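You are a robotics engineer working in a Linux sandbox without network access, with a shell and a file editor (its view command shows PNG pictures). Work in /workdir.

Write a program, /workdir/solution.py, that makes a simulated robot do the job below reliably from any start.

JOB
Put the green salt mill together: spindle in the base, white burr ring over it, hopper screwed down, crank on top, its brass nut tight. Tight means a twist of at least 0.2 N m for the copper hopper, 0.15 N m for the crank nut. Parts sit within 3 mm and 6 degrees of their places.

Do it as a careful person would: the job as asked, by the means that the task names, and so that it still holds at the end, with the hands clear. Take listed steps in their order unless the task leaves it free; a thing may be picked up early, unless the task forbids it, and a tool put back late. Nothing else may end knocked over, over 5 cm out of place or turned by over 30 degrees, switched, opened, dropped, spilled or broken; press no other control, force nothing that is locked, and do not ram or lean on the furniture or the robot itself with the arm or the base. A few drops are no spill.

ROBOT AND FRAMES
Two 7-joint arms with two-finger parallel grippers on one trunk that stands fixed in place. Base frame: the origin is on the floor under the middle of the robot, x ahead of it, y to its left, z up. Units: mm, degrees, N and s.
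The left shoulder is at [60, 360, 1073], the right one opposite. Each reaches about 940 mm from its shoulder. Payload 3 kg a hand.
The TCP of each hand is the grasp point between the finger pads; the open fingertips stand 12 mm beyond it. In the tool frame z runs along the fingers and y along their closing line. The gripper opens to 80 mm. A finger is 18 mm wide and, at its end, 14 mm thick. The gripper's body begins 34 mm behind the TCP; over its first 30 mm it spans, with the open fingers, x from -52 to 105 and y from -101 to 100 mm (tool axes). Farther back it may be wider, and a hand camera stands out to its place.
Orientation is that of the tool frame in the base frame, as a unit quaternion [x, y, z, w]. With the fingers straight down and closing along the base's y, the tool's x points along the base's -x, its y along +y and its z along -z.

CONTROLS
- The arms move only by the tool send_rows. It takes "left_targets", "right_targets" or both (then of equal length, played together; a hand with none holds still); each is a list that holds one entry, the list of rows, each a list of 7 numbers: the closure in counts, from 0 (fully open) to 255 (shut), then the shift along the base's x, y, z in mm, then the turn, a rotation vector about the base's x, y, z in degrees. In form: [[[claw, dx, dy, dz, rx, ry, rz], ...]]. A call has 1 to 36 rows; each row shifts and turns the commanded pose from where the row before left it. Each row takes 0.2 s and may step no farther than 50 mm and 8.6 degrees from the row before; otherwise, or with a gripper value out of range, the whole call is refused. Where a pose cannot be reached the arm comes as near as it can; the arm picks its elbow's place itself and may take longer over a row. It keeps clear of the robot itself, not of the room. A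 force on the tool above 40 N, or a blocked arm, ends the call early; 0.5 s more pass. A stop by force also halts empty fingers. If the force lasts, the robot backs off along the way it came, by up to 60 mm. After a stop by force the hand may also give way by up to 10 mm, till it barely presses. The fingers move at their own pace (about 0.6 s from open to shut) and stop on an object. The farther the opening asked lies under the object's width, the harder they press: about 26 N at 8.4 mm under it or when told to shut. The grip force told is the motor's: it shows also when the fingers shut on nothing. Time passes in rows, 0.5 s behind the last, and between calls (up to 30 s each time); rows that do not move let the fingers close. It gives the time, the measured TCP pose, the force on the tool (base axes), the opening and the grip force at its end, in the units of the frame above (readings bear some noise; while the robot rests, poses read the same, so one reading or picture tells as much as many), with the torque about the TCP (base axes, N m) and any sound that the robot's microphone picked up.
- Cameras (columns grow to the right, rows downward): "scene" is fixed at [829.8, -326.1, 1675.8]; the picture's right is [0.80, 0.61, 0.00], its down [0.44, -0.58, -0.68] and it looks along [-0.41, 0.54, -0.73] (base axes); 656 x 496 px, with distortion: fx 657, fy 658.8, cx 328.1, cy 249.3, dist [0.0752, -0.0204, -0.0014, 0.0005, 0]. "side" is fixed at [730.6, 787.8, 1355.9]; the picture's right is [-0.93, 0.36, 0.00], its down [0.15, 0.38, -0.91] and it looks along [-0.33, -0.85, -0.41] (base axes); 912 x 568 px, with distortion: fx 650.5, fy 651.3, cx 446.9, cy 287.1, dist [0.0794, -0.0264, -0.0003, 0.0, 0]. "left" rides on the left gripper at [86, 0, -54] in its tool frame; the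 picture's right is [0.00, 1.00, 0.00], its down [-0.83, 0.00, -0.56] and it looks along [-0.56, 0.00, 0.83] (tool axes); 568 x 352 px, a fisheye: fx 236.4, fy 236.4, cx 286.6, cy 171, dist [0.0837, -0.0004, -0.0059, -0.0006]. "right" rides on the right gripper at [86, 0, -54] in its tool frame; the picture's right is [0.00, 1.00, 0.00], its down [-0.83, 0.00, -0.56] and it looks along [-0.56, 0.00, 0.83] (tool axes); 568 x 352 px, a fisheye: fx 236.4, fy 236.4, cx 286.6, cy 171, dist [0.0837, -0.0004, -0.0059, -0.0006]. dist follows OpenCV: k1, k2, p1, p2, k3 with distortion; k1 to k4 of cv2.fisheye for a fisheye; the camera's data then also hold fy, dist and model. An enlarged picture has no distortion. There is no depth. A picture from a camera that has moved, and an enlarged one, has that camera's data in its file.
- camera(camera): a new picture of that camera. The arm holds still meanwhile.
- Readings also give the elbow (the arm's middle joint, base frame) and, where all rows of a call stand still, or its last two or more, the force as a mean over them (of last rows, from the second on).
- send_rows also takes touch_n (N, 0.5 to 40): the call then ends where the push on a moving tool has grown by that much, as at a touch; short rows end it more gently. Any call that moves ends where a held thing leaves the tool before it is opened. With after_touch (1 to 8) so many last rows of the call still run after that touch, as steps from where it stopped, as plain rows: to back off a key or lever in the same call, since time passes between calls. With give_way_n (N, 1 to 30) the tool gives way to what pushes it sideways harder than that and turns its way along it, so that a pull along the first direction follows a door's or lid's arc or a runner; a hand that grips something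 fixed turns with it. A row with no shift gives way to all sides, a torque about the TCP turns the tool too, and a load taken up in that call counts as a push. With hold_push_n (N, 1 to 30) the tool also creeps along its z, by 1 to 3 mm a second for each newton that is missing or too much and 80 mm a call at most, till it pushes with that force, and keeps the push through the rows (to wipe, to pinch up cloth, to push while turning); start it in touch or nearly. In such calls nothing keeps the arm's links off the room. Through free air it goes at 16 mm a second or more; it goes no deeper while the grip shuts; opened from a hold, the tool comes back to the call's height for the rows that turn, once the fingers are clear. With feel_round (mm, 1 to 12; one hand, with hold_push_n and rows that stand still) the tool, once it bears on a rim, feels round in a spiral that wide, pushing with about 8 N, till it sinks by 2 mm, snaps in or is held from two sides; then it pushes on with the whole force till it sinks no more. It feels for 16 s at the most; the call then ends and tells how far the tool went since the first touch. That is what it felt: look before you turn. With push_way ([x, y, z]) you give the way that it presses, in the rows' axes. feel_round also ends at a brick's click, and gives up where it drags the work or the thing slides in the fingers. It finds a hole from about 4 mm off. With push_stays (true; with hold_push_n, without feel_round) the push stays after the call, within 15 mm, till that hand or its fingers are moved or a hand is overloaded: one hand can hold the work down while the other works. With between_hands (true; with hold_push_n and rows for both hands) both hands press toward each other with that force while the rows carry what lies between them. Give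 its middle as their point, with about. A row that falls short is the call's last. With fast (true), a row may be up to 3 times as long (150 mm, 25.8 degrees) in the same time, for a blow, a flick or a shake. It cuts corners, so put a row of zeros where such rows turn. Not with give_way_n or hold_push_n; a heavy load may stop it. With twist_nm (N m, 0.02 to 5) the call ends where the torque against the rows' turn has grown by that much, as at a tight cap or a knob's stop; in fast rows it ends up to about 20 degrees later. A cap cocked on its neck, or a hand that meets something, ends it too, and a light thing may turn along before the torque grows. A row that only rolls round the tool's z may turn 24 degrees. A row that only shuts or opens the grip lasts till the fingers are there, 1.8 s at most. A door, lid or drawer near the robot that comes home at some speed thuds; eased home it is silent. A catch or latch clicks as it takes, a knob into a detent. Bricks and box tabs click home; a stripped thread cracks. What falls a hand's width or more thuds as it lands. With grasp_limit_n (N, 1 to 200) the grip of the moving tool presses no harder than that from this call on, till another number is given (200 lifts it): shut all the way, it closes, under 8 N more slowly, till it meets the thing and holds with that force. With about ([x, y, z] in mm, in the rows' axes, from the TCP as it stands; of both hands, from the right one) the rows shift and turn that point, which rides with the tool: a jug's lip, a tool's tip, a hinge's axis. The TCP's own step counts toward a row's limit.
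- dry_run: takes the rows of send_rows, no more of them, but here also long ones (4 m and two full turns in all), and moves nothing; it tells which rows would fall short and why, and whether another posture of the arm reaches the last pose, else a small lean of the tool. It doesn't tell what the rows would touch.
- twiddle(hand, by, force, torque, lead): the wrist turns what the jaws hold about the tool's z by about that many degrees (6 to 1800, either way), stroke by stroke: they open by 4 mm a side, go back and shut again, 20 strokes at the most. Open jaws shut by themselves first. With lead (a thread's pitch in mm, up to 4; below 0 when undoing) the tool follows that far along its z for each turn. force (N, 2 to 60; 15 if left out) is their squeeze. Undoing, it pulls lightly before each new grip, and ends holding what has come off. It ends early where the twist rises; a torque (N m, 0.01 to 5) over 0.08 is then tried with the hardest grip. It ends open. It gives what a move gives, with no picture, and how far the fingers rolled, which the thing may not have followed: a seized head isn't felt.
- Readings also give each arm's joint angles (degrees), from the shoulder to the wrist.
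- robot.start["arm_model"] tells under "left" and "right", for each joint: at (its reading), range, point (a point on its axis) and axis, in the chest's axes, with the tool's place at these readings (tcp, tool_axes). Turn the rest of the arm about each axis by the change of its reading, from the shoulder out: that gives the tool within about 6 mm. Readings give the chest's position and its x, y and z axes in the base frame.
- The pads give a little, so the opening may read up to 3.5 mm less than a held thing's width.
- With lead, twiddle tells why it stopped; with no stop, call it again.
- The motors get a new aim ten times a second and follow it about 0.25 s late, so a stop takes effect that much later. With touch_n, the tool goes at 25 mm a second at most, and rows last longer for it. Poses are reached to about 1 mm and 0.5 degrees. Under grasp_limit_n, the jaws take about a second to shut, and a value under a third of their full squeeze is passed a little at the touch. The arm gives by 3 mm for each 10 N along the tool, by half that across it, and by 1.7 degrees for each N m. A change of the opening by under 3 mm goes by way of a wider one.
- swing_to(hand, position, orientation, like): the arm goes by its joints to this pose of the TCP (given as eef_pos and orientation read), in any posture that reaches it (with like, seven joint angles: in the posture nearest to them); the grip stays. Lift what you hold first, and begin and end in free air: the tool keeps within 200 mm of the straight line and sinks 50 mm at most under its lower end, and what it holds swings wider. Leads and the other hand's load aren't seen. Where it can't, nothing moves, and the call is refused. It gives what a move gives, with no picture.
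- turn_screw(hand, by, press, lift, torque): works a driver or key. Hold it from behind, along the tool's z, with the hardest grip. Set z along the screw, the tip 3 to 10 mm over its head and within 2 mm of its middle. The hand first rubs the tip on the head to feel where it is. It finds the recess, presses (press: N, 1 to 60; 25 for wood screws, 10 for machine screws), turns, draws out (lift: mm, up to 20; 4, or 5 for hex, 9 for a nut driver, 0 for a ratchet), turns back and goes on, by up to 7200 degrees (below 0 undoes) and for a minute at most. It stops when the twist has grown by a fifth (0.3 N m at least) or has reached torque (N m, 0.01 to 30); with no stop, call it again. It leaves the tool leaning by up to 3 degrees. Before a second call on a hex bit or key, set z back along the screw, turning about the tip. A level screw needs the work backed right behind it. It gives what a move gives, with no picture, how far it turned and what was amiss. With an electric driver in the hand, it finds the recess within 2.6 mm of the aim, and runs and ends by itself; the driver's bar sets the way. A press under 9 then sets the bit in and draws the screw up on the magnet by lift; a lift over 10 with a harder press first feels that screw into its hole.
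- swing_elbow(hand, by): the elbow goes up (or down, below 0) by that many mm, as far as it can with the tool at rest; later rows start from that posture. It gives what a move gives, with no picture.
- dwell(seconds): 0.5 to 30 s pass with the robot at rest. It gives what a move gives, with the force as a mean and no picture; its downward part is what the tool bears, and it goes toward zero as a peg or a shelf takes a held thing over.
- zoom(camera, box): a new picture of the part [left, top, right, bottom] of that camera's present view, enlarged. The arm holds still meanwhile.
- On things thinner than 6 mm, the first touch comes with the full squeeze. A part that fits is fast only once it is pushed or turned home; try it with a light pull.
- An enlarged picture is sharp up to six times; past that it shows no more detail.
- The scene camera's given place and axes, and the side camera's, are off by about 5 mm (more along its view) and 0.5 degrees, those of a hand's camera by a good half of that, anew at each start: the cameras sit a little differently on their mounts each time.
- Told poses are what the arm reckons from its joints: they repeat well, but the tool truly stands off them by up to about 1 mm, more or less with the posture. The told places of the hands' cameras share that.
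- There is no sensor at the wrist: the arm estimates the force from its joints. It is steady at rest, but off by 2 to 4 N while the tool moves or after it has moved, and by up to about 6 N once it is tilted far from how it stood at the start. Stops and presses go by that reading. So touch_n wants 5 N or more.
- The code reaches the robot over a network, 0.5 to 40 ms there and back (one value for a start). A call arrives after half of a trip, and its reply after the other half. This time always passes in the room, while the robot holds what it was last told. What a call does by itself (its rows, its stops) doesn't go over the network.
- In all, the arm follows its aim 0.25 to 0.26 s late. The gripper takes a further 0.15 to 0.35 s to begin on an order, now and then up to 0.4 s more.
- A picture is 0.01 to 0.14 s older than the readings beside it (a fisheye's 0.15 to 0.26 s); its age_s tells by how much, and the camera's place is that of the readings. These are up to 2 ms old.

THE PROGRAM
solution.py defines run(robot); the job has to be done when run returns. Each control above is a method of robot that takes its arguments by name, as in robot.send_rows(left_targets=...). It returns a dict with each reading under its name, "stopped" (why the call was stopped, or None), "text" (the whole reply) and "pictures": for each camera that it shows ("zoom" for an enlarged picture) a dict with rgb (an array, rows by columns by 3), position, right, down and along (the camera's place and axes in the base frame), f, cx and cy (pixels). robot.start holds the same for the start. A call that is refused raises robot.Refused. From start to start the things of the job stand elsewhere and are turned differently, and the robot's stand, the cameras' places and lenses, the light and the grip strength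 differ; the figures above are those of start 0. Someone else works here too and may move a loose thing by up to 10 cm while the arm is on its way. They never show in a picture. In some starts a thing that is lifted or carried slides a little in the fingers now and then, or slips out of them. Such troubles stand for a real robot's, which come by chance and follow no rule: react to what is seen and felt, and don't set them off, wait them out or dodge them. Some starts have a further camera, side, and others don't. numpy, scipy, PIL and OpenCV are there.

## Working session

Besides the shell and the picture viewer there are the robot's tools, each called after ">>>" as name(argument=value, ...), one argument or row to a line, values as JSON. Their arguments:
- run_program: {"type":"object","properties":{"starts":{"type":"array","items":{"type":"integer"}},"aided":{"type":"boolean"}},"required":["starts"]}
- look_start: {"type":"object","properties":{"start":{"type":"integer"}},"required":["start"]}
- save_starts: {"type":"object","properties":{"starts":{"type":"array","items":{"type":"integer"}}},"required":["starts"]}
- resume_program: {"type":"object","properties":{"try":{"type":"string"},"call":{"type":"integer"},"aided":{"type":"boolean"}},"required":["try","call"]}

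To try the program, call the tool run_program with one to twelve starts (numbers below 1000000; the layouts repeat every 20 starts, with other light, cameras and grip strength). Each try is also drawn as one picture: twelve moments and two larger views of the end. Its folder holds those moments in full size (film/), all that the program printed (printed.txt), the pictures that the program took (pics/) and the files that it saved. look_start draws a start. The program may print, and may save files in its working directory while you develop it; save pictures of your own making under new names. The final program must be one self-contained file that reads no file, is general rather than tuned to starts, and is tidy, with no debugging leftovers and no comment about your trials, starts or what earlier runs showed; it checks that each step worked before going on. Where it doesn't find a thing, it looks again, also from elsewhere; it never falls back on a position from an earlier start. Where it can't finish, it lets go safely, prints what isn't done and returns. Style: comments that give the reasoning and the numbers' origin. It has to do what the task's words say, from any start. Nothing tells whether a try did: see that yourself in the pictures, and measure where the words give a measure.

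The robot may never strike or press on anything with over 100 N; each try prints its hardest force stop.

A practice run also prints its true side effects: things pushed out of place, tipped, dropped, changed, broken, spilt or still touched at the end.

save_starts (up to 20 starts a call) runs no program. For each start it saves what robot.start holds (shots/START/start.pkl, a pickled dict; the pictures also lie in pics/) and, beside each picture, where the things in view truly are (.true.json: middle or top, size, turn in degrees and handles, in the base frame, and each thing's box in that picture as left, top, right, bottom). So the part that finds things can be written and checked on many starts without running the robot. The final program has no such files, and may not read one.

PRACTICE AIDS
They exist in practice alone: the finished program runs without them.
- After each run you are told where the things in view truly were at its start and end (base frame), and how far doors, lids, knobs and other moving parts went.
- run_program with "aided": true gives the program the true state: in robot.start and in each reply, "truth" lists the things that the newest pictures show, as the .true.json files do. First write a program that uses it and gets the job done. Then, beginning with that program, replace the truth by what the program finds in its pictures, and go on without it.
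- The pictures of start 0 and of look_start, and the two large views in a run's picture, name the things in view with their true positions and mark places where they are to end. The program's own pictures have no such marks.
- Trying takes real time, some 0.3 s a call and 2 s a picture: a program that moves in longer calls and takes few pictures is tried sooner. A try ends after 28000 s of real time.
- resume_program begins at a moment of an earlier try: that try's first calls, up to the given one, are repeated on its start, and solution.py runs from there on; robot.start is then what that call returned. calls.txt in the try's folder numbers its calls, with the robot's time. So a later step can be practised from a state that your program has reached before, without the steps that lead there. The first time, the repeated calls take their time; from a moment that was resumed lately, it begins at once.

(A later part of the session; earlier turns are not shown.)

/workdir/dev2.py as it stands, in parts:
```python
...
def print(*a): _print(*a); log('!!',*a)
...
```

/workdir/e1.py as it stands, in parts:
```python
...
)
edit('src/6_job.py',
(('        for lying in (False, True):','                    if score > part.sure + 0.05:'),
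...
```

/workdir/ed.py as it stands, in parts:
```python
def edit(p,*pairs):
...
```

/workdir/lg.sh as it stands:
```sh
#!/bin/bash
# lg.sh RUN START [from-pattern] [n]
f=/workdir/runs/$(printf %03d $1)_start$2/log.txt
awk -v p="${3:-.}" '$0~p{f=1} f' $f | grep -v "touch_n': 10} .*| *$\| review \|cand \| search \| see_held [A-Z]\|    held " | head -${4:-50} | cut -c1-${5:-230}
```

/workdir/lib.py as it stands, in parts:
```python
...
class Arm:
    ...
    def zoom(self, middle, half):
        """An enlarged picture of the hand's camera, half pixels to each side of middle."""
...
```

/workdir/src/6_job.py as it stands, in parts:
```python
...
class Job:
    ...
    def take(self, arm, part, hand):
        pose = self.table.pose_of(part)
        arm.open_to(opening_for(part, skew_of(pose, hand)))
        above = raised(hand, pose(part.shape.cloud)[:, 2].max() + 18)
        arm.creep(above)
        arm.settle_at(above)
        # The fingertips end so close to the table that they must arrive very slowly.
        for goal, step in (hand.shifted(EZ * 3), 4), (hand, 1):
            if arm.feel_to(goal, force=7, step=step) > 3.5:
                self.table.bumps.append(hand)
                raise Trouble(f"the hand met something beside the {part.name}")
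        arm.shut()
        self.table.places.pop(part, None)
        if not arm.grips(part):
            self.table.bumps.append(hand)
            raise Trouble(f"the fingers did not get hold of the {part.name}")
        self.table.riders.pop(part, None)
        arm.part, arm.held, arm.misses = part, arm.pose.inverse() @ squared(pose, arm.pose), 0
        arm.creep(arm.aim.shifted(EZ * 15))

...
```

>>> run_program(
  starts=[110,111,112,113,114,115,116,117,118,119,128,122],
)

```text
start 110: the program ran to its end; ended at 1245 s after 539 calls; force stops 0; side effects: none; picture: runs/069_start110/film.png
truly, at the start (base frame, mm): salt mill base middle [581.0, 167.0, 953.0], turned 6.0 degrees; burr spindle middle [490.0, -4.0, 976.0], turned -39.0 degrees; burr ring middle [587.0, 58.0, 929.0], turned 4.0 degrees; mill crank middle [458.0, 172.0, 937.0], turned 138.0 degrees; copper hopper middle [572.0, -14.0, 955.0], turned 97.0 degrees; crank nut middle [498.0, 56.0, 926.0], turned 94.0 degrees; spindle block middle [597.0, 275.0, 928.0], turned -90.0 degrees
truly, at the end (base frame, mm): salt mill base middle [581.0, 168.0, 953.0], turned -4.0 degrees; burr spindle middle [581.0, 167.0, 1019.0], turned -135.0 degrees; burr ring middle [580.0, 167.0, 985.0], turned -86.0 degrees; mill crank middle [597.0, 129.0, 1077.0], turned -68.0 degrees; copper hopper middle [581.0, 168.0, 1015.0], turned 24.0 degrees; crank nut middle [581.0, 167.0, 1077.0], turned -84.0 degrees
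truly, parts that move: end drawer slides from 0 (shut) to 400 (open) mm: 0 at the start, 0 to 0 on the way, 0 at the end; linen drawer slides from 0 (shut) to 400 (open) mm: 0 at the start, 0 to 0 on the way, 0 at the end
burr ring: as it is held, the burr ring cannot be brought to the mill
crank: the crank caught 7 mm above its place
crank: the crank cannot be made out in the hand
crank: the crank cannot be made out in the hand
The mill is together.

start 111: the program ran to its end; ended at 872 s after 377 calls; force stops 0; side effects: none; picture: runs/069_start111/film.png
truly, at the start (base frame, mm): salt mill base middle [573.0, -7.0, 953.0], turned -159.0 degrees; burr spindle middle [464.0, -78.0, 976.0], turned -77.0 degrees; burr ring middle [457.0, -160.0, 929.0], turned 65.0 degrees; mill crank middle [528.0, 196.0, 937.0], turned 15.0 degrees; copper hopper middle [597.0, -132.0, 955.0], turned 164.0 degrees; crank nut middle [455.0, -8.0, 926.0], turned 20.0 degrees; spindle block middle [597.0, 125.0, 928.0], turned -90.0 degrees; dinner plate middle [795.0, -20.0, 930.0], turned -90.0 degrees; cooling rack middle [805.0, 340.0, 927.0], turned -90.0 degrees; end drawer middle [625.0, 28.0, 770.0], slid to 0.0 (shut 0.0, open 400.0)
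truly, at the end (base frame, mm): salt mill base middle [573.0, -8.0, 953.0], turned -172.0 degrees; burr spindle middle [573.0, -7.0, 1019.0], turned 46.0 degrees; burr ring middle [572.0, -8.0, 985.0], turned 30.0 degrees; mill crank middle [556.0, 31.0, 1077.0], turned 113.0 degrees; copper hopper middle [573.0, -8.0, 1015.0], turned 90.0 degrees; crank nut middle [573.0, -7.0, 1077.0], turned 76.0 degrees
truly, parts that move: end drawer slides from 0 (shut) to 400 (open) mm: 0 at the start, 0 to 0 on the way, 0 at the end; linen drawer slides from 0 (shut) to 400 (open) mm: 0 at the start, 0 to 0 on the way, 0 at the end
nut: the nut is no longer there
The mill is together.

start 112: the program ran to its end; ended at 1373 s after 813 calls; force stops 0; side effects: none; picture: runs/069_start112/film.png
truly, at the start (base frame, mm): salt mill base middle [546.0, 76.0, 953.0], turned -76.0 degrees; burr spindle middle [490.0, 329.0, 976.0], turned 138.0 degrees; burr ring middle [560.0, 344.0, 929.0], turned 144.0 degrees; mill crank middle [460.0, 219.0, 937.0], turned -90.0 degrees; copper hopper middle [430.0, -54.0, 955.0], turned 39.0 degrees; crank nut middle [602.0, -33.0, 926.0], turned -114.0 degrees; spindle block middle [597.0, 225.0, 928.0], turned -90.0 degrees; cooling rack middle [805.0, 440.0, 927.0], turned -90.0 degrees; dinner plate middle [795.0, 80.0, 930.0], turned -90.0 degrees
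truly, at the end (base frame, mm): salt mill base middle [546.0, 77.0, 953.0], turned -87.0 degrees; burr spindle middle [546.0, 77.0, 1019.0], turned -138.0 degrees; burr ring middle [546.0, 77.0, 985.0], turned 15.0 degrees; mill crank middle [560.0, 38.0, 1077.0], turned -70.0 degrees; copper hopper middle [546.0, 77.0, 1015.0], turned -26.0 degrees; crank nut middle [546.0, 76.0, 1077.0], turned -107.0 degrees
truly, parts that move: end drawer slides from 0 (shut) to 400 (open) mm: 0 at the start, 0 to 0 on the way, 0 at the end
spindle: the spindle slipped out of the fingers
spindle: the spindle is not on the mill
spindle: the spindle is never where it was seen
burr ring: the burr ring slipped out of the fingers
burr ring: the burr ring rests the other way round
burr ring: as it is held, the burr ring cannot be brought to the mill
The mill is together.

start 113: the program ran to its end; ended at 830 s after 343 calls; force stops 0; side effects: none; picture: runs/069_start113/film.png
truly, at the start (base frame, mm): salt mill base middle [437.0, 92.0, 953.0], turned -80.0 degrees; burr spindle middle [510.0, -92.0, 976.0], turned 36.0 degrees; burr ring middle [414.0, -13.0, 929.0], turned 103.0 degrees; mill crank middle [383.0, 220.0, 937.0], turned -140.0 degrees; copper hopper middle [482.0, -25.0, 955.0], turned -90.0 degrees; crank nut middle [340.0, 32.0, 926.0], turned -111.0 degrees; spindle block middle [497.0, 225.0, 928.0], turned -90.0 degrees; cooling rack middle [705.0, 440.0, 927.0], turned -90.0 degrees; dinner plate middle [695.0, 80.0, 930.0], turned -90.0 degrees; kitchen roll middle [895.0, -35.0, 1033.0], turned -90.0 degrees
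truly, at the end (base frame, mm): salt mill base middle [437.0, 92.0, 953.0], turned -93.0 degrees; burr spindle middle [437.0, 91.0, 1019.0], turned -9.0 degrees; burr ring middle [437.0, 92.0, 985.0], turned 162.0 degrees; mill crank middle [457.0, 55.0, 1077.0], turned -61.0 degrees; copper hopper middle [437.0, 92.0, 1015.0], turned -152.0 degrees; crank nut middle [437.0, 91.0, 1077.0], turned -8.0 degrees; spindle block middle [497.0, 225.0, 928.0], turned -90.0 degrees
truly, parts that move: end drawer slides from 0 (shut) to 400 (open) mm: 0 at the start, 0 to 0 on the way, 0 at the end
The mill is together.

start 114: the program ran to its end; ended at 900 s after 384 calls; force stops 0; side effects: none; picture: runs/069_start114/film.png
truly, at the start (base frame, mm): salt mill base middle [571.0, -22.0, 953.0], turned -124.0 degrees; burr spindle middle [751.0, 87.0, 976.0], turned 106.0 degrees; burr ring middle [385.0, -38.0, 929.0], turned -1.0 degrees; mill crank middle [642.0, 159.0, 937.0], turned -12.0 degrees; copper hopper middle [556.0, 119.0, 955.0], turned 49.0 degrees; crank nut middle [460.0, 7.0, 926.0], turned -86.0 degrees; dinner plate middle [725.0, -187.0, 930.0], turned -135.0 degrees; spindle block middle [687.0, 55.0, 928.0], turned -135.0 degrees; kitchen roll middle [785.0, -410.0, 1033.0], turned -135.0 degrees
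truly, at the end (base frame, mm): salt mill base middle [571.0, -21.0, 953.0], turned -137.0 degrees; burr spindle middle [571.0, -22.0, 1019.0], turned 34.0 degrees; burr ring middle [571.0, -21.0, 985.0], turned -101.0 degrees; mill crank middle [580.0, -62.0, 1077.0], turned -78.0 degrees; copper hopper middle [571.0, -21.0, 1015.0], turned -38.0 degrees; crank nut middle [571.0, -22.0, 1077.0], turned 82.0 degrees
truly, parts that move: end drawer slides from 0 (shut) to 400 (open) mm: 0 at the start, 0 to 0 on the way, 0 at the end; linen drawer slides from 0 (shut) to 400 (open) mm: 0 at the start, 0 to 0 on the way, 0 at the end
nut: the nut is no longer there
The mill is together.

start 115: the program ran to its end; ended at 881 s after 352 calls; force stops 0; side effects: none; picture: runs/069_start115/film.png
truly, at the start (base frame, mm): salt mill base middle [500.0, -11.0, 953.0], turned 0.0 degrees; burr spindle middle [606.0, 197.0, 976.0], turned -36.0 degrees; burr ring middle [616.0, -18.0, 929.0], turned -101.0 degrees; mill crank middle [499.0, 123.0, 937.0], turned -166.0 degrees; copper hopper middle [582.0, -133.0, 955.0], turned -5.0 degrees; crank nut middle [478.0, -193.0, 926.0], turned 100.0 degrees; spindle block middle [597.0, 125.0, 928.0], turned -90.0 degrees; cooling rack middle [805.0, 340.0, 927.0], turned -90.0 degrees; dinner plate middle [795.0, -20.0, 930.0], turned -90.0 degrees
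truly, at the end (base frame, mm): salt mill base middle [500.0, -11.0, 953.0], turned -14.0 degrees; burr spindle middle [500.0, -10.0, 1019.0], turned -20.0 degrees; burr ring middle [500.0, -10.0, 985.0], turned -56.0 degrees; mill crank middle [487.0, 29.0, 1077.0], turned 107.0 degrees; copper hopper middle [500.0, -11.0, 1015.0], turned -84.0 degrees; crank nut middle [499.0, -10.0, 1077.0], turned 40.0 degrees
truly, parts that move: end drawer slides from 0 (shut) to 400 (open) mm: 0 at the start, 0 to 0 on the way, 0 at the end; linen drawer slides from 0 (shut) to 400 (open) mm: 0 at the start, 0 to 0 on the way, 0 at the end
The mill is together.

start 116: the program ran to its end; ended at 854 s after 348 calls; force stops 0; side effects: none; picture: runs/069_start116/film.png
truly, at the start (base frame, mm): salt mill base middle [517.0, 103.0, 953.0], turned -93.0 degrees; burr spindle middle [396.0, 106.0, 976.0], turned -178.0 degrees; burr ring middle [539.0, -27.0, 929.0], turned 146.0 degrees; mill crank middle [388.0, 237.0, 937.0], turned 75.0 degrees; copper hopper middle [458.0, -9.0, 955.0], turned 175.0 degrees; crank nut middle [478.0, 236.0, 926.0], turned -178.0 degrees; spindle block middle [547.0, 225.0, 928.0], turned -90.0 degrees; dinner plate middle [745.0, 80.0, 930.0], turned -90.0 degrees; cooling rack middle [755.0, 440.0, 927.0], turned -90.0 degrees; end drawer middle [575.0, 128.0, 770.0], slid to 0.0 (shut 0.0, open 400.0)
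truly, at the end (base frame, mm): salt mill base middle [517.0, 104.0, 953.0], turned -105.0 degrees; burr spindle middle [517.0, 104.0, 1019.0], turned 157.0 degrees; burr ring middle [517.0, 104.0, 985.0], turned -23.0 degrees; mill crank middle [527.0, 64.0, 1077.0], turned -75.0 degrees; copper hopper middle [517.0, 104.0, 1015.0], turned 109.0 degrees; crank nut middle [517.0, 103.0, 1077.0], turned 7.0 degrees
truly, parts that move: end drawer slides from 0 (shut) to 400 (open) mm: 0 at the start, 0 to 0 on the way, 0 at the end
The mill is together.

start 117: the program ran to its end; ended at 962 s after 413 calls; force stops 0; side effects: none; picture: runs/069_start117/film.png
truly, at the start (base frame, mm): salt mill base middle [507.0, 100.0, 953.0], turned -90.0 degrees; burr spindle middle [445.0, 160.0, 928.0], turned -70.0 degrees; burr ring middle [437.0, 5.0, 929.0], turned 86.0 degrees; mill crank middle [443.0, 291.0, 937.0], turned 126.0 degrees; copper hopper middle [549.0, -33.0, 955.0], turned -34.0 degrees; crank nut middle [416.0, 125.0, 926.0], turned 70.0 degrees; spindle block middle [549.0, 226.0, 928.0], turned -89.0 degrees; dinner plate middle [745.0, 80.0, 930.0], turned -90.0 degrees; cooling rack middle [755.0, 440.0, 927.0], turned -90.0 degrees
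truly, at the end (base frame, mm): salt mill base middle [507.0, 100.0, 953.0], turned -104.0 degrees; burr spindle middle [507.0, 100.0, 1019.0], turned -13.0 degrees; burr ring middle [507.0, 100.0, 985.0], turned -176.0 degrees; mill crank middle [524.0, 62.0, 1077.0], turned -65.0 degrees; copper hopper middle [507.0, 100.0, 1015.0], turned -110.0 degrees; crank nut middle [507.0, 99.0, 1077.0], turned -78.0 degrees
truly, parts that move: end drawer slides from 0 (shut) to 400 (open) mm: 0 at the start, 0 to 0 on the way, 0 at the end
burr ring: the burr ring is no longer there
The mill is together.

start 118: the program ran to its end; ended at 847 s after 382 calls; force stops 0; side effects: none; picture: runs/069_start118/film.png
truly, at the start (base frame, mm): salt mill base middle [465.0, 92.0, 953.0], turned 114.0 degrees; burr spindle middle [603.0, 93.0, 976.0], turned -106.0 degrees; burr ring middle [479.0, -47.0, 929.0], turned -78.0 degrees; mill crank middle [542.0, 304.0, 937.0], turned -156.0 degrees; copper hopper middle [600.0, -65.0, 955.0], turned -156.0 degrees; crank nut middle [513.0, -109.0, 926.0], turned 85.0 degrees; spindle block middle [597.0, 175.0, 928.0], turned -90.0 degrees; dinner plate middle [795.0, 30.0, 930.0], turned -90.0 degrees; cooling rack middle [805.0, 390.0, 927.0], turned -90.0 degrees
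truly, at the end (base frame, mm): salt mill base middle [464.0, 93.0, 953.0], turned 105.0 degrees; burr spindle middle [464.0, 93.0, 1019.0], turned 166.0 degrees; burr ring middle [464.0, 92.0, 985.0], turned -40.0 degrees; mill crank middle [448.0, 131.0, 1077.0], turned 114.0 degrees; copper hopper middle [464.0, 93.0, 1015.0], turned 130.0 degrees; crank nut middle [464.0, 94.0, 1077.0], turned -104.0 degrees
truly, parts that move: end drawer slides from 0 (shut) to 400 (open) mm: 0 at the start, 0 to 0 on the way, 0 at the end; linen drawer slides from 0 (shut) to 400 (open) mm: 0 at the start, 0 to 0 on the way, 0 at the end
The mill is together.

start 119: the program ran to its end; ended at 936 s after 398 calls; force stops 0; side effects: none; picture: runs/069_start119/film.png
truly, at the start (base frame, mm): salt mill base middle [512.0, -9.0, 953.0], turned -96.0 degrees; burr spindle middle [471.0, 118.0, 976.0], turned -21.0 degrees; burr ring middle [390.0, 27.0, 929.0], turned -161.0 degrees; mill crank middle [414.0, 121.0, 937.0], turned 81.0 degrees; copper hopper middle [533.0, -152.0, 955.0], turned -96.0 degrees; crank nut middle [414.0, -101.0, 926.0], turned 34.0 degrees; spindle block middle [547.0, 125.0, 928.0], turned -90.0 degrees; cooling rack middle [755.0, 340.0, 927.0], turned -90.0 degrees; dinner plate middle [745.0, -20.0, 930.0], turned -90.0 degrees
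truly, at the end (base frame, mm): salt mill base middle [511.0, -9.0, 953.0], turned -111.0 degrees; burr spindle middle [512.0, -8.0, 1019.0], turned 42.0 degrees; burr ring middle [512.0, -8.0, 985.0], turned -167.0 degrees; mill crank middle [498.0, 31.0, 1077.0], turned 109.0 degrees; copper hopper middle [511.0, -9.0, 1015.0], turned -156.0 degrees; crank nut middle [511.0, -8.0, 1077.0], turned -18.0 degrees
truly, parts that move: end drawer slides from 0 (shut) to 400 (open) mm: 0 at the start, 0 to 0 on the way, 0 at the end
hopper: the hopper slipped out of the fingers
crank: the crank slipped out of the fingers
The mill is together.

start 128: the program ran to its end; ended at 934 s after 371 calls; force stops 0; side effects: none; picture: runs/069_start128/film.png
truly, at the start (base frame, mm): salt mill base middle [485.0, 257.0, 953.0], turned 2.0 degrees; burr spindle middle [616.0, 358.0, 976.0], turned 78.0 degrees; burr ring middle [507.0, 15.0, 929.0], turned -31.0 degrees; mill crank middle [504.0, 420.0, 937.0], turned -68.0 degrees; copper hopper middle [597.0, 66.0, 955.0], turned 44.0 degrees; crank nut middle [582.0, 166.0, 926.0], turned 111.0 degrees; spindle block middle [597.0, 275.0, 928.0], turned -90.0 degrees; dinner plate middle [795.0, 130.0, 930.0], turned -90.0 degrees; cooling rack middle [805.0, 490.0, 927.0], turned -90.0 degrees
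truly, at the end (base frame, mm): salt mill base middle [485.0, 257.0, 953.0], turned -9.0 degrees; burr spindle middle [485.0, 256.0, 1019.0], turned 175.0 degrees; burr ring middle [485.0, 256.0, 985.0], turned -58.0 degrees; mill crank middle [507.0, 221.0, 1077.0], turned -57.0 degrees; copper hopper middle [485.0, 257.0, 1015.0], turned -25.0 degrees; crank nut middle [485.0, 256.0, 1077.0], turned -179.0 degrees
truly, parts that move: end drawer slides from 0 (shut) to 400 (open) mm: 0 at the start, 0 to 0 on the way, 0 at the end; linen drawer slides from 0 (shut) to 400 (open) mm: 0 at the start, 0 to 0 on the way, 0 at the end
burr ring: the hand met something beside the burr ring
The mill is together.

start 122: the program ran to its end; ended at 929 s after 389 calls; force stops 0; side effects: none; picture: runs/069_start122/film.png
truly, at the start (base frame, mm): salt mill base middle [488.0, 90.0, 953.0], turned -97.0 degrees; burr spindle middle [434.0, 160.0, 928.0], turned -85.0 degrees; burr ring middle [546.0, -53.0, 929.0], turned 55.0 degrees; mill crank middle [426.0, 271.0, 937.0], turned 86.0 degrees; copper hopper middle [457.0, -93.0, 955.0], turned -55.0 degrees; crank nut middle [569.0, 316.0, 926.0], turned -123.0 degrees; spindle block middle [507.0, 230.0, 928.0], turned -96.0 degrees; cooling rack middle [755.0, 440.0, 927.0], turned -90.0 degrees; dinner plate middle [745.0, 80.0, 930.0], turned -90.0 degrees; kitchen roll middle [945.0, -35.0, 1033.0], turned -90.0 degrees
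truly, at the end (base frame, mm): salt mill base middle [488.0, 91.0, 953.0], turned -107.0 degrees; burr spindle middle [487.0, 90.0, 1019.0], turned 77.0 degrees; burr ring middle [488.0, 91.0, 985.0], turned 42.0 degrees; mill crank middle [484.0, 49.0, 1077.0], turned -95.0 degrees; copper hopper middle [488.0, 91.0, 1015.0], turned -125.0 degrees; crank nut middle [487.0, 90.0, 1077.0], turned 83.0 degrees; spindle block middle [507.0, 230.0, 928.0], turned -96.0 degrees
truly, parts that move: end drawer slides from 0 (shut) to 400 (open) mm: 0 at the start, 0 to 0 on the way, 0 at the end
spindle: as it is held, the spindle cannot be brought to the mill
The mill is together.
```

```bash
cd /workdir; cat > zs.py <<'E'
"""zs.py RUNDIR t0 t1 ncol size : sheet of the zoom pictures taken between those robot times"""
import sys,glob,cv2,numpy as np
d=sys.argv[1]; t0,t1=map(float,sys.argv[2:4]); nc,sz=map(int,sys.argv[4:6])
T=[float(l.split()[1]) for l in open(d+'/calls.txt') if l.split()[-1] in('zoom','camera')]
N=[int(l.split()[0]) for l in open(d+'/calls.txt') if l.split()[-1] in('zoom','camera')]
F=sorted(glob.glob(d+'/pics/*zoom.png')); ims=[]
for t,n,f in zip(T,N,F):
    if t0<=t<=t1:
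        im=cv2.resize(cv2.imread(f),(sz,sz),interpolation=cv2.INTER_AREA); cv2.putText(im,f'#{n} {t:.0f}s',(3,16),0,.55,(0,0,255),2); ims.append(im)
print(len(ims),len(T),len(F))
ims+=[np.zeros_like(ims[0])]*(-len(ims)%nc); cv2.imwrite('v/a.png',np.vstack([np.hstack(ims[k:k+nc]) for k in range(0,len(ims),nc)]))
E
python3 zs.py runs/069_start128 110 230 5 300; awk '$2>125 && $2<200' runs/069_start128/calls.txt | awk '{printf "%s | ", $0} NR%8==0{print ""}'
```

```text
6 59 59
76 129.9 s send_rows | 77 131.2 s dwell | 78 131.2 s zoom | 79 132.9 s send_rows | 80 134.2 s send_rows | 81 135.5 s dwell | 82 136.6 s send_rows | 83 137.9 s dwell | 
84 139.0 s send_rows | 85 140.3 s dwell | 86 141.4 s send_rows | 87 142.7 s dwell | 88 144.0 s send_rows | 89 145.3 s dwell | 90 146.0 s send_rows | 91 147.3 s dwell | 
92 148.6 s dwell | 93 151.7 s send_rows | 94 153.3 s dry_run | 95 153.4 s dry_run | 96 154.7 s send_rows | 97 157.6 s send_rows | 98 158.5 s send_rows | 99 159.8 s dwell | 
100 159.8 s zoom | 101 161.9 s dry_run | 102 162.0 s dry_run | 103 163.1 s send_rows | 104 165.2 s send_rows | 105 172.9 s send_rows | 106 174.2 s dwell | 107 174.2 s zoom | 
108 175.9 s send_rows | 109 177.2 s send_rows | 110 178.5 s dwell | 111 179.7 s send_rows | 112 180.9 s dwell | 113 182.2 s send_rows | 114 183.6 s send_rows | 115 185.1 s send_rows | 
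116 186.2 s send_rows | 117 186.2 s dry_run | 118 193.9 s send_rows | 119 195.6 s send_rows | 120 198.7 s send_rows | 
```

View /workdir/v/a.png

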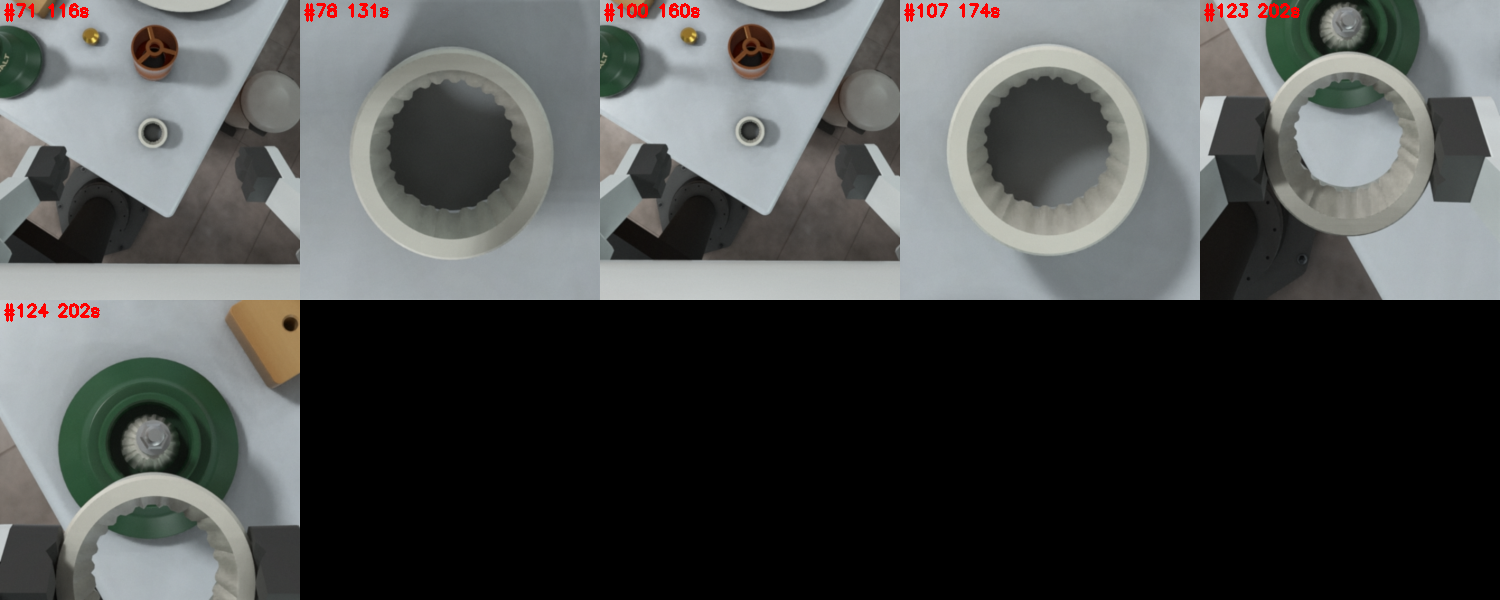

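```bash
cd /workdir && cat > solution.py <<'E'
def run(robot):
    r=robot.start
    print('\n'.join(l[:230] for l in r['text'].split('\n') if not l.startswith(('chest',))))
    r=robot.dwell(seconds=1); print([l for l in r['text'].split('\n') if 'force' in l or 'eef' in l])
E
python3 zs.py runs/069_start110 560 850 8 230
```

```text
7 66 66
```

>>> resume_program(
  try="069_start128",
  call=90,
  aided=true,
)

```text
start 128: the program ran to its end; ended at 147 s after 1 calls; force stops 0; side effects: none; picture: runs/070_start128/film.png
truly, at the start (base frame, mm): salt mill base middle [485.0, 257.0, 953.0], turned 2.0 degrees; burr spindle middle [616.0, 358.0, 976.0], turned 78.0 degrees; burr ring middle [507.0, 15.0, 929.0], turned -31.0 degrees; mill crank middle [504.0, 420.0, 937.0], turned -68.0 degrees; copper hopper middle [597.0, 66.0, 955.0], turned 44.0 degrees; crank nut middle [582.0, 166.0, 926.0], turned 111.0 degrees; spindle block middle [597.0, 275.0, 928.0], turned -90.0 degrees; dinner plate middle [795.0, 130.0, 930.0], turned -90.0 degrees; cooling rack middle [805.0, 490.0, 927.0], turned -90.0 degrees
truly, at the end (base frame, mm): salt mill base middle [485.0, 257.0, 953.0], turned 2.0 degrees; burr spindle middle [485.0, 256.0, 1018.0], turned 62.0 degrees; burr ring middle [507.0, 15.0, 929.0], turned -31.0 degrees; mill crank middle [504.0, 420.0, 937.0], turned -68.0 degrees; copper hopper middle [597.0, 66.0, 955.0], turned 44.0 degrees; crank nut middle [582.0, 166.0, 926.0], turned 111.0 degrees; end drawer middle [625.0, 178.0, 770.0], slid to 0.0 (shut 0.0, open 400.0); spindle block middle [597.0, 275.0, 928.0], turned -90.0 degrees; dinner plate middle [795.0, 130.0, 930.0], turned -90.0 degrees
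truly, parts that move: end drawer slides from 0 (shut) to 400 (open) mm: 0 at the start, 0 to 0 on the way, 0 at the end; linen drawer slides from 0 (shut) to 400 (open) mm: 0 at the start, 0 to 0 on the way, 0 at the end
time_s: 146.0
left_eef_pos: [504.1, 16.6, 958.7]
left_orientation: [0.862, -0.359, 0.331, 0.139]
left_wrist_force: [-1.6, -0.6, 1.9]
left_ft_torque: [0.31, 0.0, 0.26]
left_width: 55.9
left_grip_force: 0.1
left_joint angles: [164.2, -14.3, -123.8, 147.3, 15.9, -18.0, -207.3]
left_elbow: [195.9, 327.0, 1367.9]
left hand out of reach, approached as far as the arm can: row 1 (row 1: joint 1, 7 at its end (1 is at the shoulder); short by 5.0 mm and 0.0 degrees)
right_eef_pos: [329.6, -500.4, 1226.6]
right_orientation: [0.0, 1.0, 0.0, 0.0]
right_wrist_force: [-0.7, 0.4, -0.3]
right_ft_torque: [0.07, -0.18, 0.01]
right_width: 80.1
right_grip_force: 0.0
right_joint angles: [9.2, -51.2, -22.5, 135.1, -17.5, 93.7, -6.5]
right_elbow: [-131.0, -423.0, 1329.9]
left joints allow a turn about the tool's z of: [0.0, -360.0]
['left_eef_pos: [504.1, 16.6, 958.7]', 'left_wrist_force: [-1.9, -0.8, 1.9]', 'left_mean force: [-1.66, -0.62, 1.92]', 'left_grip_force: 0.0', 'right_eef_pos: [329.6, -500.4, 1226.6]', 'right_wrist_force: [-0.7, 0.4, -0.4]', 'right_mean force: [-0.76, 0.42, -0.23]', 'right_grip_force: 0.1']
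```

View /workdir/v/a.png

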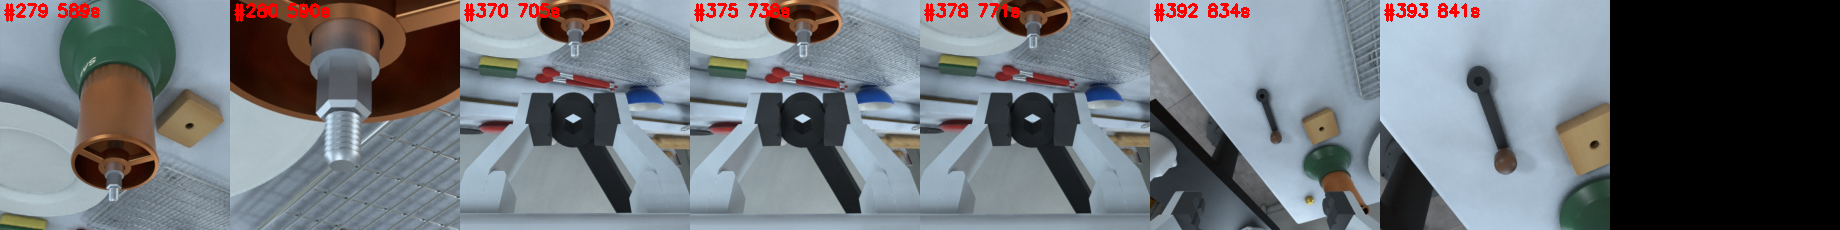

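```bash
cd /workdir && python3 - <<'E'
from ed import edit
edit('src/6_job.py',('f"the hand met something beside the {part.name}"','f"the hand stopped short of the {part.name}"'))
E
./build.sh dev2.py
```

```text
(no output)
```

>>> run_program(
  starts=[110,112],
  aided=true,
)

```text
start 110: the program ran to its end; ended at 1134 s after 470 calls; force stops 0; side effects: none; picture: runs/071_start110/film.png
truly, at the start (base frame, mm): salt mill base middle [581.0, 167.0, 953.0], turned 6.0 degrees; burr spindle middle [490.0, -4.0, 976.0], turned -39.0 degrees; burr ring middle [587.0, 58.0, 929.0], turned 4.0 degrees; mill crank middle [458.0, 172.0, 937.0], turned 138.0 degrees; copper hopper middle [572.0, -14.0, 955.0], turned 97.0 degrees; crank nut middle [498.0, 56.0, 926.0], turned 94.0 degrees; spindle block middle [597.0, 275.0, 928.0], turned -90.0 degrees
truly, at the end (base frame, mm): salt mill base middle [581.0, 167.0, 953.0], turned -2.0 degrees; burr spindle middle [581.0, 167.0, 1019.0], turned -135.0 degrees; burr ring middle [581.0, 167.0, 985.0], turned -114.0 degrees; mill crank middle [597.0, 129.0, 1077.0], turned -67.0 degrees; copper hopper middle [581.0, 167.0, 1015.0], turned 27.0 degrees; crank nut middle [581.0, 166.0, 1077.0], turned -96.0 degrees
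truly, parts that move: end drawer slides from 0 (shut) to 400 (open) mm: 0 at the start, 0 to 0 on the way, 0 at the end; linen drawer slides from 0 (shut) to 400 (open) mm: 0 at the start, 0 to 0 on the way, 0 at the end
burr ring: as it is held, the burr ring cannot be brought to the mill
crank: the crank cannot be made out in the hand
crank: the crank cannot be made out in the hand
crank: the crank cannot be made out in the hand
The mill is together.

start 112: the program ran to its end; ended at 841 s after 359 calls; force stops 0; side effects: none; picture: runs/071_start112/film.png
truly, at the start (base frame, mm): salt mill base middle [546.0, 76.0, 953.0], turned -76.0 degrees; burr spindle middle [490.0, 329.0, 976.0], turned 138.0 degrees; burr ring middle [560.0, 344.0, 929.0], turned 144.0 degrees; mill crank middle [460.0, 219.0, 937.0], turned -90.0 degrees; copper hopper middle [430.0, -54.0, 955.0], turned 39.0 degrees; crank nut middle [602.0, -33.0, 926.0], turned -114.0 degrees; spindle block middle [597.0, 225.0, 928.0], turned -90.0 degrees; cooling rack middle [805.0, 440.0, 927.0], turned -90.0 degrees; dinner plate middle [795.0, 80.0, 930.0], turned -90.0 degrees
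truly, at the end (base frame, mm): salt mill base middle [545.0, 78.0, 953.0], turned -82.0 degrees; burr spindle middle [545.0, 77.0, 1019.0], turned -137.0 degrees; burr ring middle [545.0, 78.0, 985.0], turned 75.0 degrees; mill crank middle [560.0, 39.0, 1077.0], turned -69.0 degrees; copper hopper middle [545.0, 78.0, 1015.0], turned -22.0 degrees; crank nut middle [545.0, 77.0, 1077.0], turned -77.0 degrees
truly, parts that move: end drawer slides from 0 (shut) to 400 (open) mm: 0 at the start, 0 to 0 on the way, 0 at the end
burr ring: the burr ring is no longer there
The mill is together.
```

```bash
cd /workdir && ./lg.sh 71 110 "mount crank" 30 230; grep "see_held CRANK\|HELD crank\|    held " runs/071_start110/log.txt | tail -48 | cut -c1-170 | head -24; grep -c POSTURE runs/071_*/log.txt
```

```text
[491.9 cpu 59] mount crank
[491.9 cpu 59] pick crank
[491.9 cpu 59] plan_grasp crank
    -> left [488.9, 146.1, 932.8] yaw -222 tilt -15
    POSTURE left [27.1, -22.4, -1.6, 135.0, 4.5, 53.1, -198.8] elbow [22.0, 382.0, 1396.9] tcp [488.5, 145.7, 1147.1] tilt 15
    POSTURE left [27.1, -22.4, -1.6, 135.0, 4.5, 53.1, -198.8] elbow [22.0, 382.0, 1396.9] tcp [488.5, 145.7, 1146.9] tilt 15
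[503.5 cpu 64] plan_grasp crank
    -> left [488.4, 145.8, 933.3] yaw -222 tilt -15
    POSTURE left [29.2, -10.4, -3.1, 148.3, 7.5, 27.8, -202.1] elbow [83.0, 352.1, 1399.1] tcp [488.4, 145.4, 990.2] tilt 15
    POSTURE left [29.2, -10.4, -3.1, 148.3, 7.5, 27.8, -202.1] elbow [83.0, 352.1, 1399.1] tcp [488.5, 145.4, 990.5] tilt 15
    fit#61 see_loose CRANK [488.5, 145.3, 917.6] ax[0.0, 0.0] up yaw138.1 s=0.87 moved [-0.6, 0.1, -0.1]
    POSTURE left [29.2, -10.4, -3.1, 148.3, 7.5, 27.8, -202.1] elbow [83.0, 352.1, 1399.1] tcp [488.5, 145.4, 990.4] tilt 15
    POSTURE left [29.6, -8.4, -3.3, 149.3, 8.4, 24.9, -202.9] elbow [92.9, 347.1, 1398.1] tcp [487.7, 145.7, 973.1] tilt 15
    POSTURE left [29.6, -8.4, -3.3, 149.2, 8.4, 24.9, -202.9] elbow [92.9, 347.1, 1398.1] tcp [487.6, 145.8, 973.3] tilt 15
    POSTURE left [30.5, -3.2, -3.6, 150.3, 11.5, 18.7, -205.5] elbow [117.9, 332.0, 1392.9] tcp [487.5, 146.0, 936.3] tilt 15
    [523.2] left send_rows {'touch_n': 7} -> [487.5, 146.0, 936.3] yaw -222 tilt 15 w=38.2 gf=0.1 F=[0.4, -0.9, -0.4] Tz=0.18 | 
    POSTURE left [30.6, -2.8, -3.6, 150.4, 11.8, 18.2, -205.8] elbow [120.1, 329.9, 1393.0] tcp [487.6, 145.8, 933.1] tilt 15
    [524.5] left send_rows {'touch_n': 7} -> [487.6, 145.8, 933.1] yaw -222 tilt 15 w=38.2 gf=0.1 F=[0.3, -1.4, -0.8] Tz=0.15 | 
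    POSTURE left [30.6, -2.8, -3.6, 150.3, 11.8, 18.2, -205.7] elbow [120.1, 329.9, 1393.0] tcp [487.6, 145.8, 933.0] tilt 15
    [526.0] left send_rows {'grasp_limit_n': 200} -> [487.6, 145.8, 933.0] yaw -222 tilt 15 w=22.0 gf=21.1 F=[0.5, -1.7, -0.8] Tz=0.16 | 
    POSTURE left [30.2, -5.0, -3.5, 150.1, 10.4, 20.6, -204.5] elbow [110.3, 336.9, 1395.0] tcp [487.5, 146.1, 948.0] tilt 15
[527.1 cpu 67] insert left
    POSTURE left [26.2, -21.7, -0.7, 137.9, 5.3, 49.4, -199.5] elbow [24.1, 379.1, 1396.8] tcp [487.4, 146.3, 1123.0] tilt 15
    POSTURE left [26.2, -21.7, -0.7, 137.9, 5.3, 49.3, -199.5] elbow [25.0, 378.8, 1397.1] tcp [487.4, 146.2, 1122.8] tilt 15
[543.8 cpu 67] see_held left
    truth [('crank', [625.0, 191.0, 1097.0], 29.0, 39)]
!! crank: the crank cannot be made out in the hand
[545.1 cpu 92] recover
[570.8 cpu 92] insert left
[571.5 cpu 92] see_held left
    held [-0.2, -0.3, 89.3] ax[0.3, 0.3] down yaw140.4
    held [-6.6, -0.0, 22.2] ax[20.1, 0.3] down yaw-36.9
    held [-13.5, 0.1, 18.8] ax[41.6, 0.0] down yaw173.5
    held [0.2, -0.0, 64.7] ax[-0.1, 0.1] down yaw144.1
    fit#62 see_held CRANK [590.3, 172.7, 1107.5] ax[5.8, 3.1] up yaw30.9 s=0.17 moved [-1.0, 0.3, 1.5]
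    fit#63 see_held CRANK [590.5, 172.1, 1107.1] ax[7.6, 4.1] up yaw31.9 s=0.23 moved [0.1, -0.6, -0.4]
    fit#64 see_held CRANK [587.8, 170.5, 1110.2] ax[16.6, 9.4] up yaw32.4 s=0.28 moved [-3.4, -2.0, 6.6]
    fit#65 see_held CRANK [588.1, 171.0, 1110.5] ax[18.2, 10.3] up yaw32.1 s=0.25 moved [0.2, 0.6, 0.3]
    fit#66 see_held CRANK [590.2, 173.8, 1108.0] ax[11.9, 0.5] up yaw23.3 s=0.23 moved [-1.1, 1.3, 3.8]
    fit#67 see_held CRANK [590.4, 173.8, 1107.6] ax[12.0, 0.7] up yaw23.5 s=0.26 moved [0.2, 0.0, -0.4]
    fit#68 see_held CRANK [591.6, 172.2, 1101.1] ax[25.8, 14.6] up yaw29.1 s=0.28 moved [0.3, -0.2, -2.6]
    fit#69 see_held CRANK [591.1, 173.2, 1101.6] ax[27.5, 15.4] up yaw28.2 s=0.44 moved [-0.6, 1.0, 0.6]
    fit#70 see_held CRANK [591.4, 172.5, 1107.8] ax[5.7, 3.5] up yaw33.5 s=0.20 moved [0.1, -1.2, 1.6]
    fit#71 see_held CRANK [592.2, 172.8, 1108.6] ax[6.0, 3.7] up yaw33.7 s=0.22 moved [0.8, 0.3, 0.8]
    fit#72 see_held CRANK [587.7, 171.6, 1110.8] ax[16.6, 9.9] up yaw32.2 s=0.24 moved [-3.7, -2.1, 6.9]
    fit#73 see_held CRANK [587.9, 171.8, 1111.5] ax[18.0, 10.7] up yaw32.2 s=0.27 moved [0.3, 0.2, 0.8]
    fit#74 see_held CRANK [588.7, 172.1, 1102.4] ax[2.1, 6.0] up yaw31.6 s=0.21 moved [-2.6, -1.6, -2.0]
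    fit#75 see_held CRANK [588.8, 172.1, 1102.3] ax[1.7, 5.8] up yaw31.7 s=0.21 moved [0.1, 0.0, -0.1]
    fit#76 see_held CRANK [592.3, 173.1, 1104.7] ax[18.7, 11.0] up yaw33.5 s=0.28 moved [1.0, -0.6, 0.8]
    fit#77 see_held CRANK [591.8, 172.9, 1105.3] ax[18.8, 11.1] up yaw33.5 s=0.28 moved [-0.5, -0.3, 0.7]
    fit#78 see_held CRANK [590.1, 173.4, 1106.7] ax[4.2, 2.4] up yaw23.6 s=0.20 moved [-0.9, 0.8, 1.1]
    fit#79 see_held CRANK [589.7, 172.3, 1107.5] ax[5.9, 3.5] up yaw24.6 s=0.22 moved [-0.4, -1.2, 0.8]
    fit#80 see_held CRANK [587.4, 170.8, 1110.0] ax[16.4, 9.4] up yaw25.0 s=0.25 moved [-3.6, -1.8, 6.8]
    fit#81 see_held CRANK [587.6, 171.3, 1110.7] ax[17.4, 9.9] up yaw24.7 s=0.28 moved [0.2, 0.5, 0.7]
runs/071_start110/log.txt:19
runs/071_start112/log.txt:0
```

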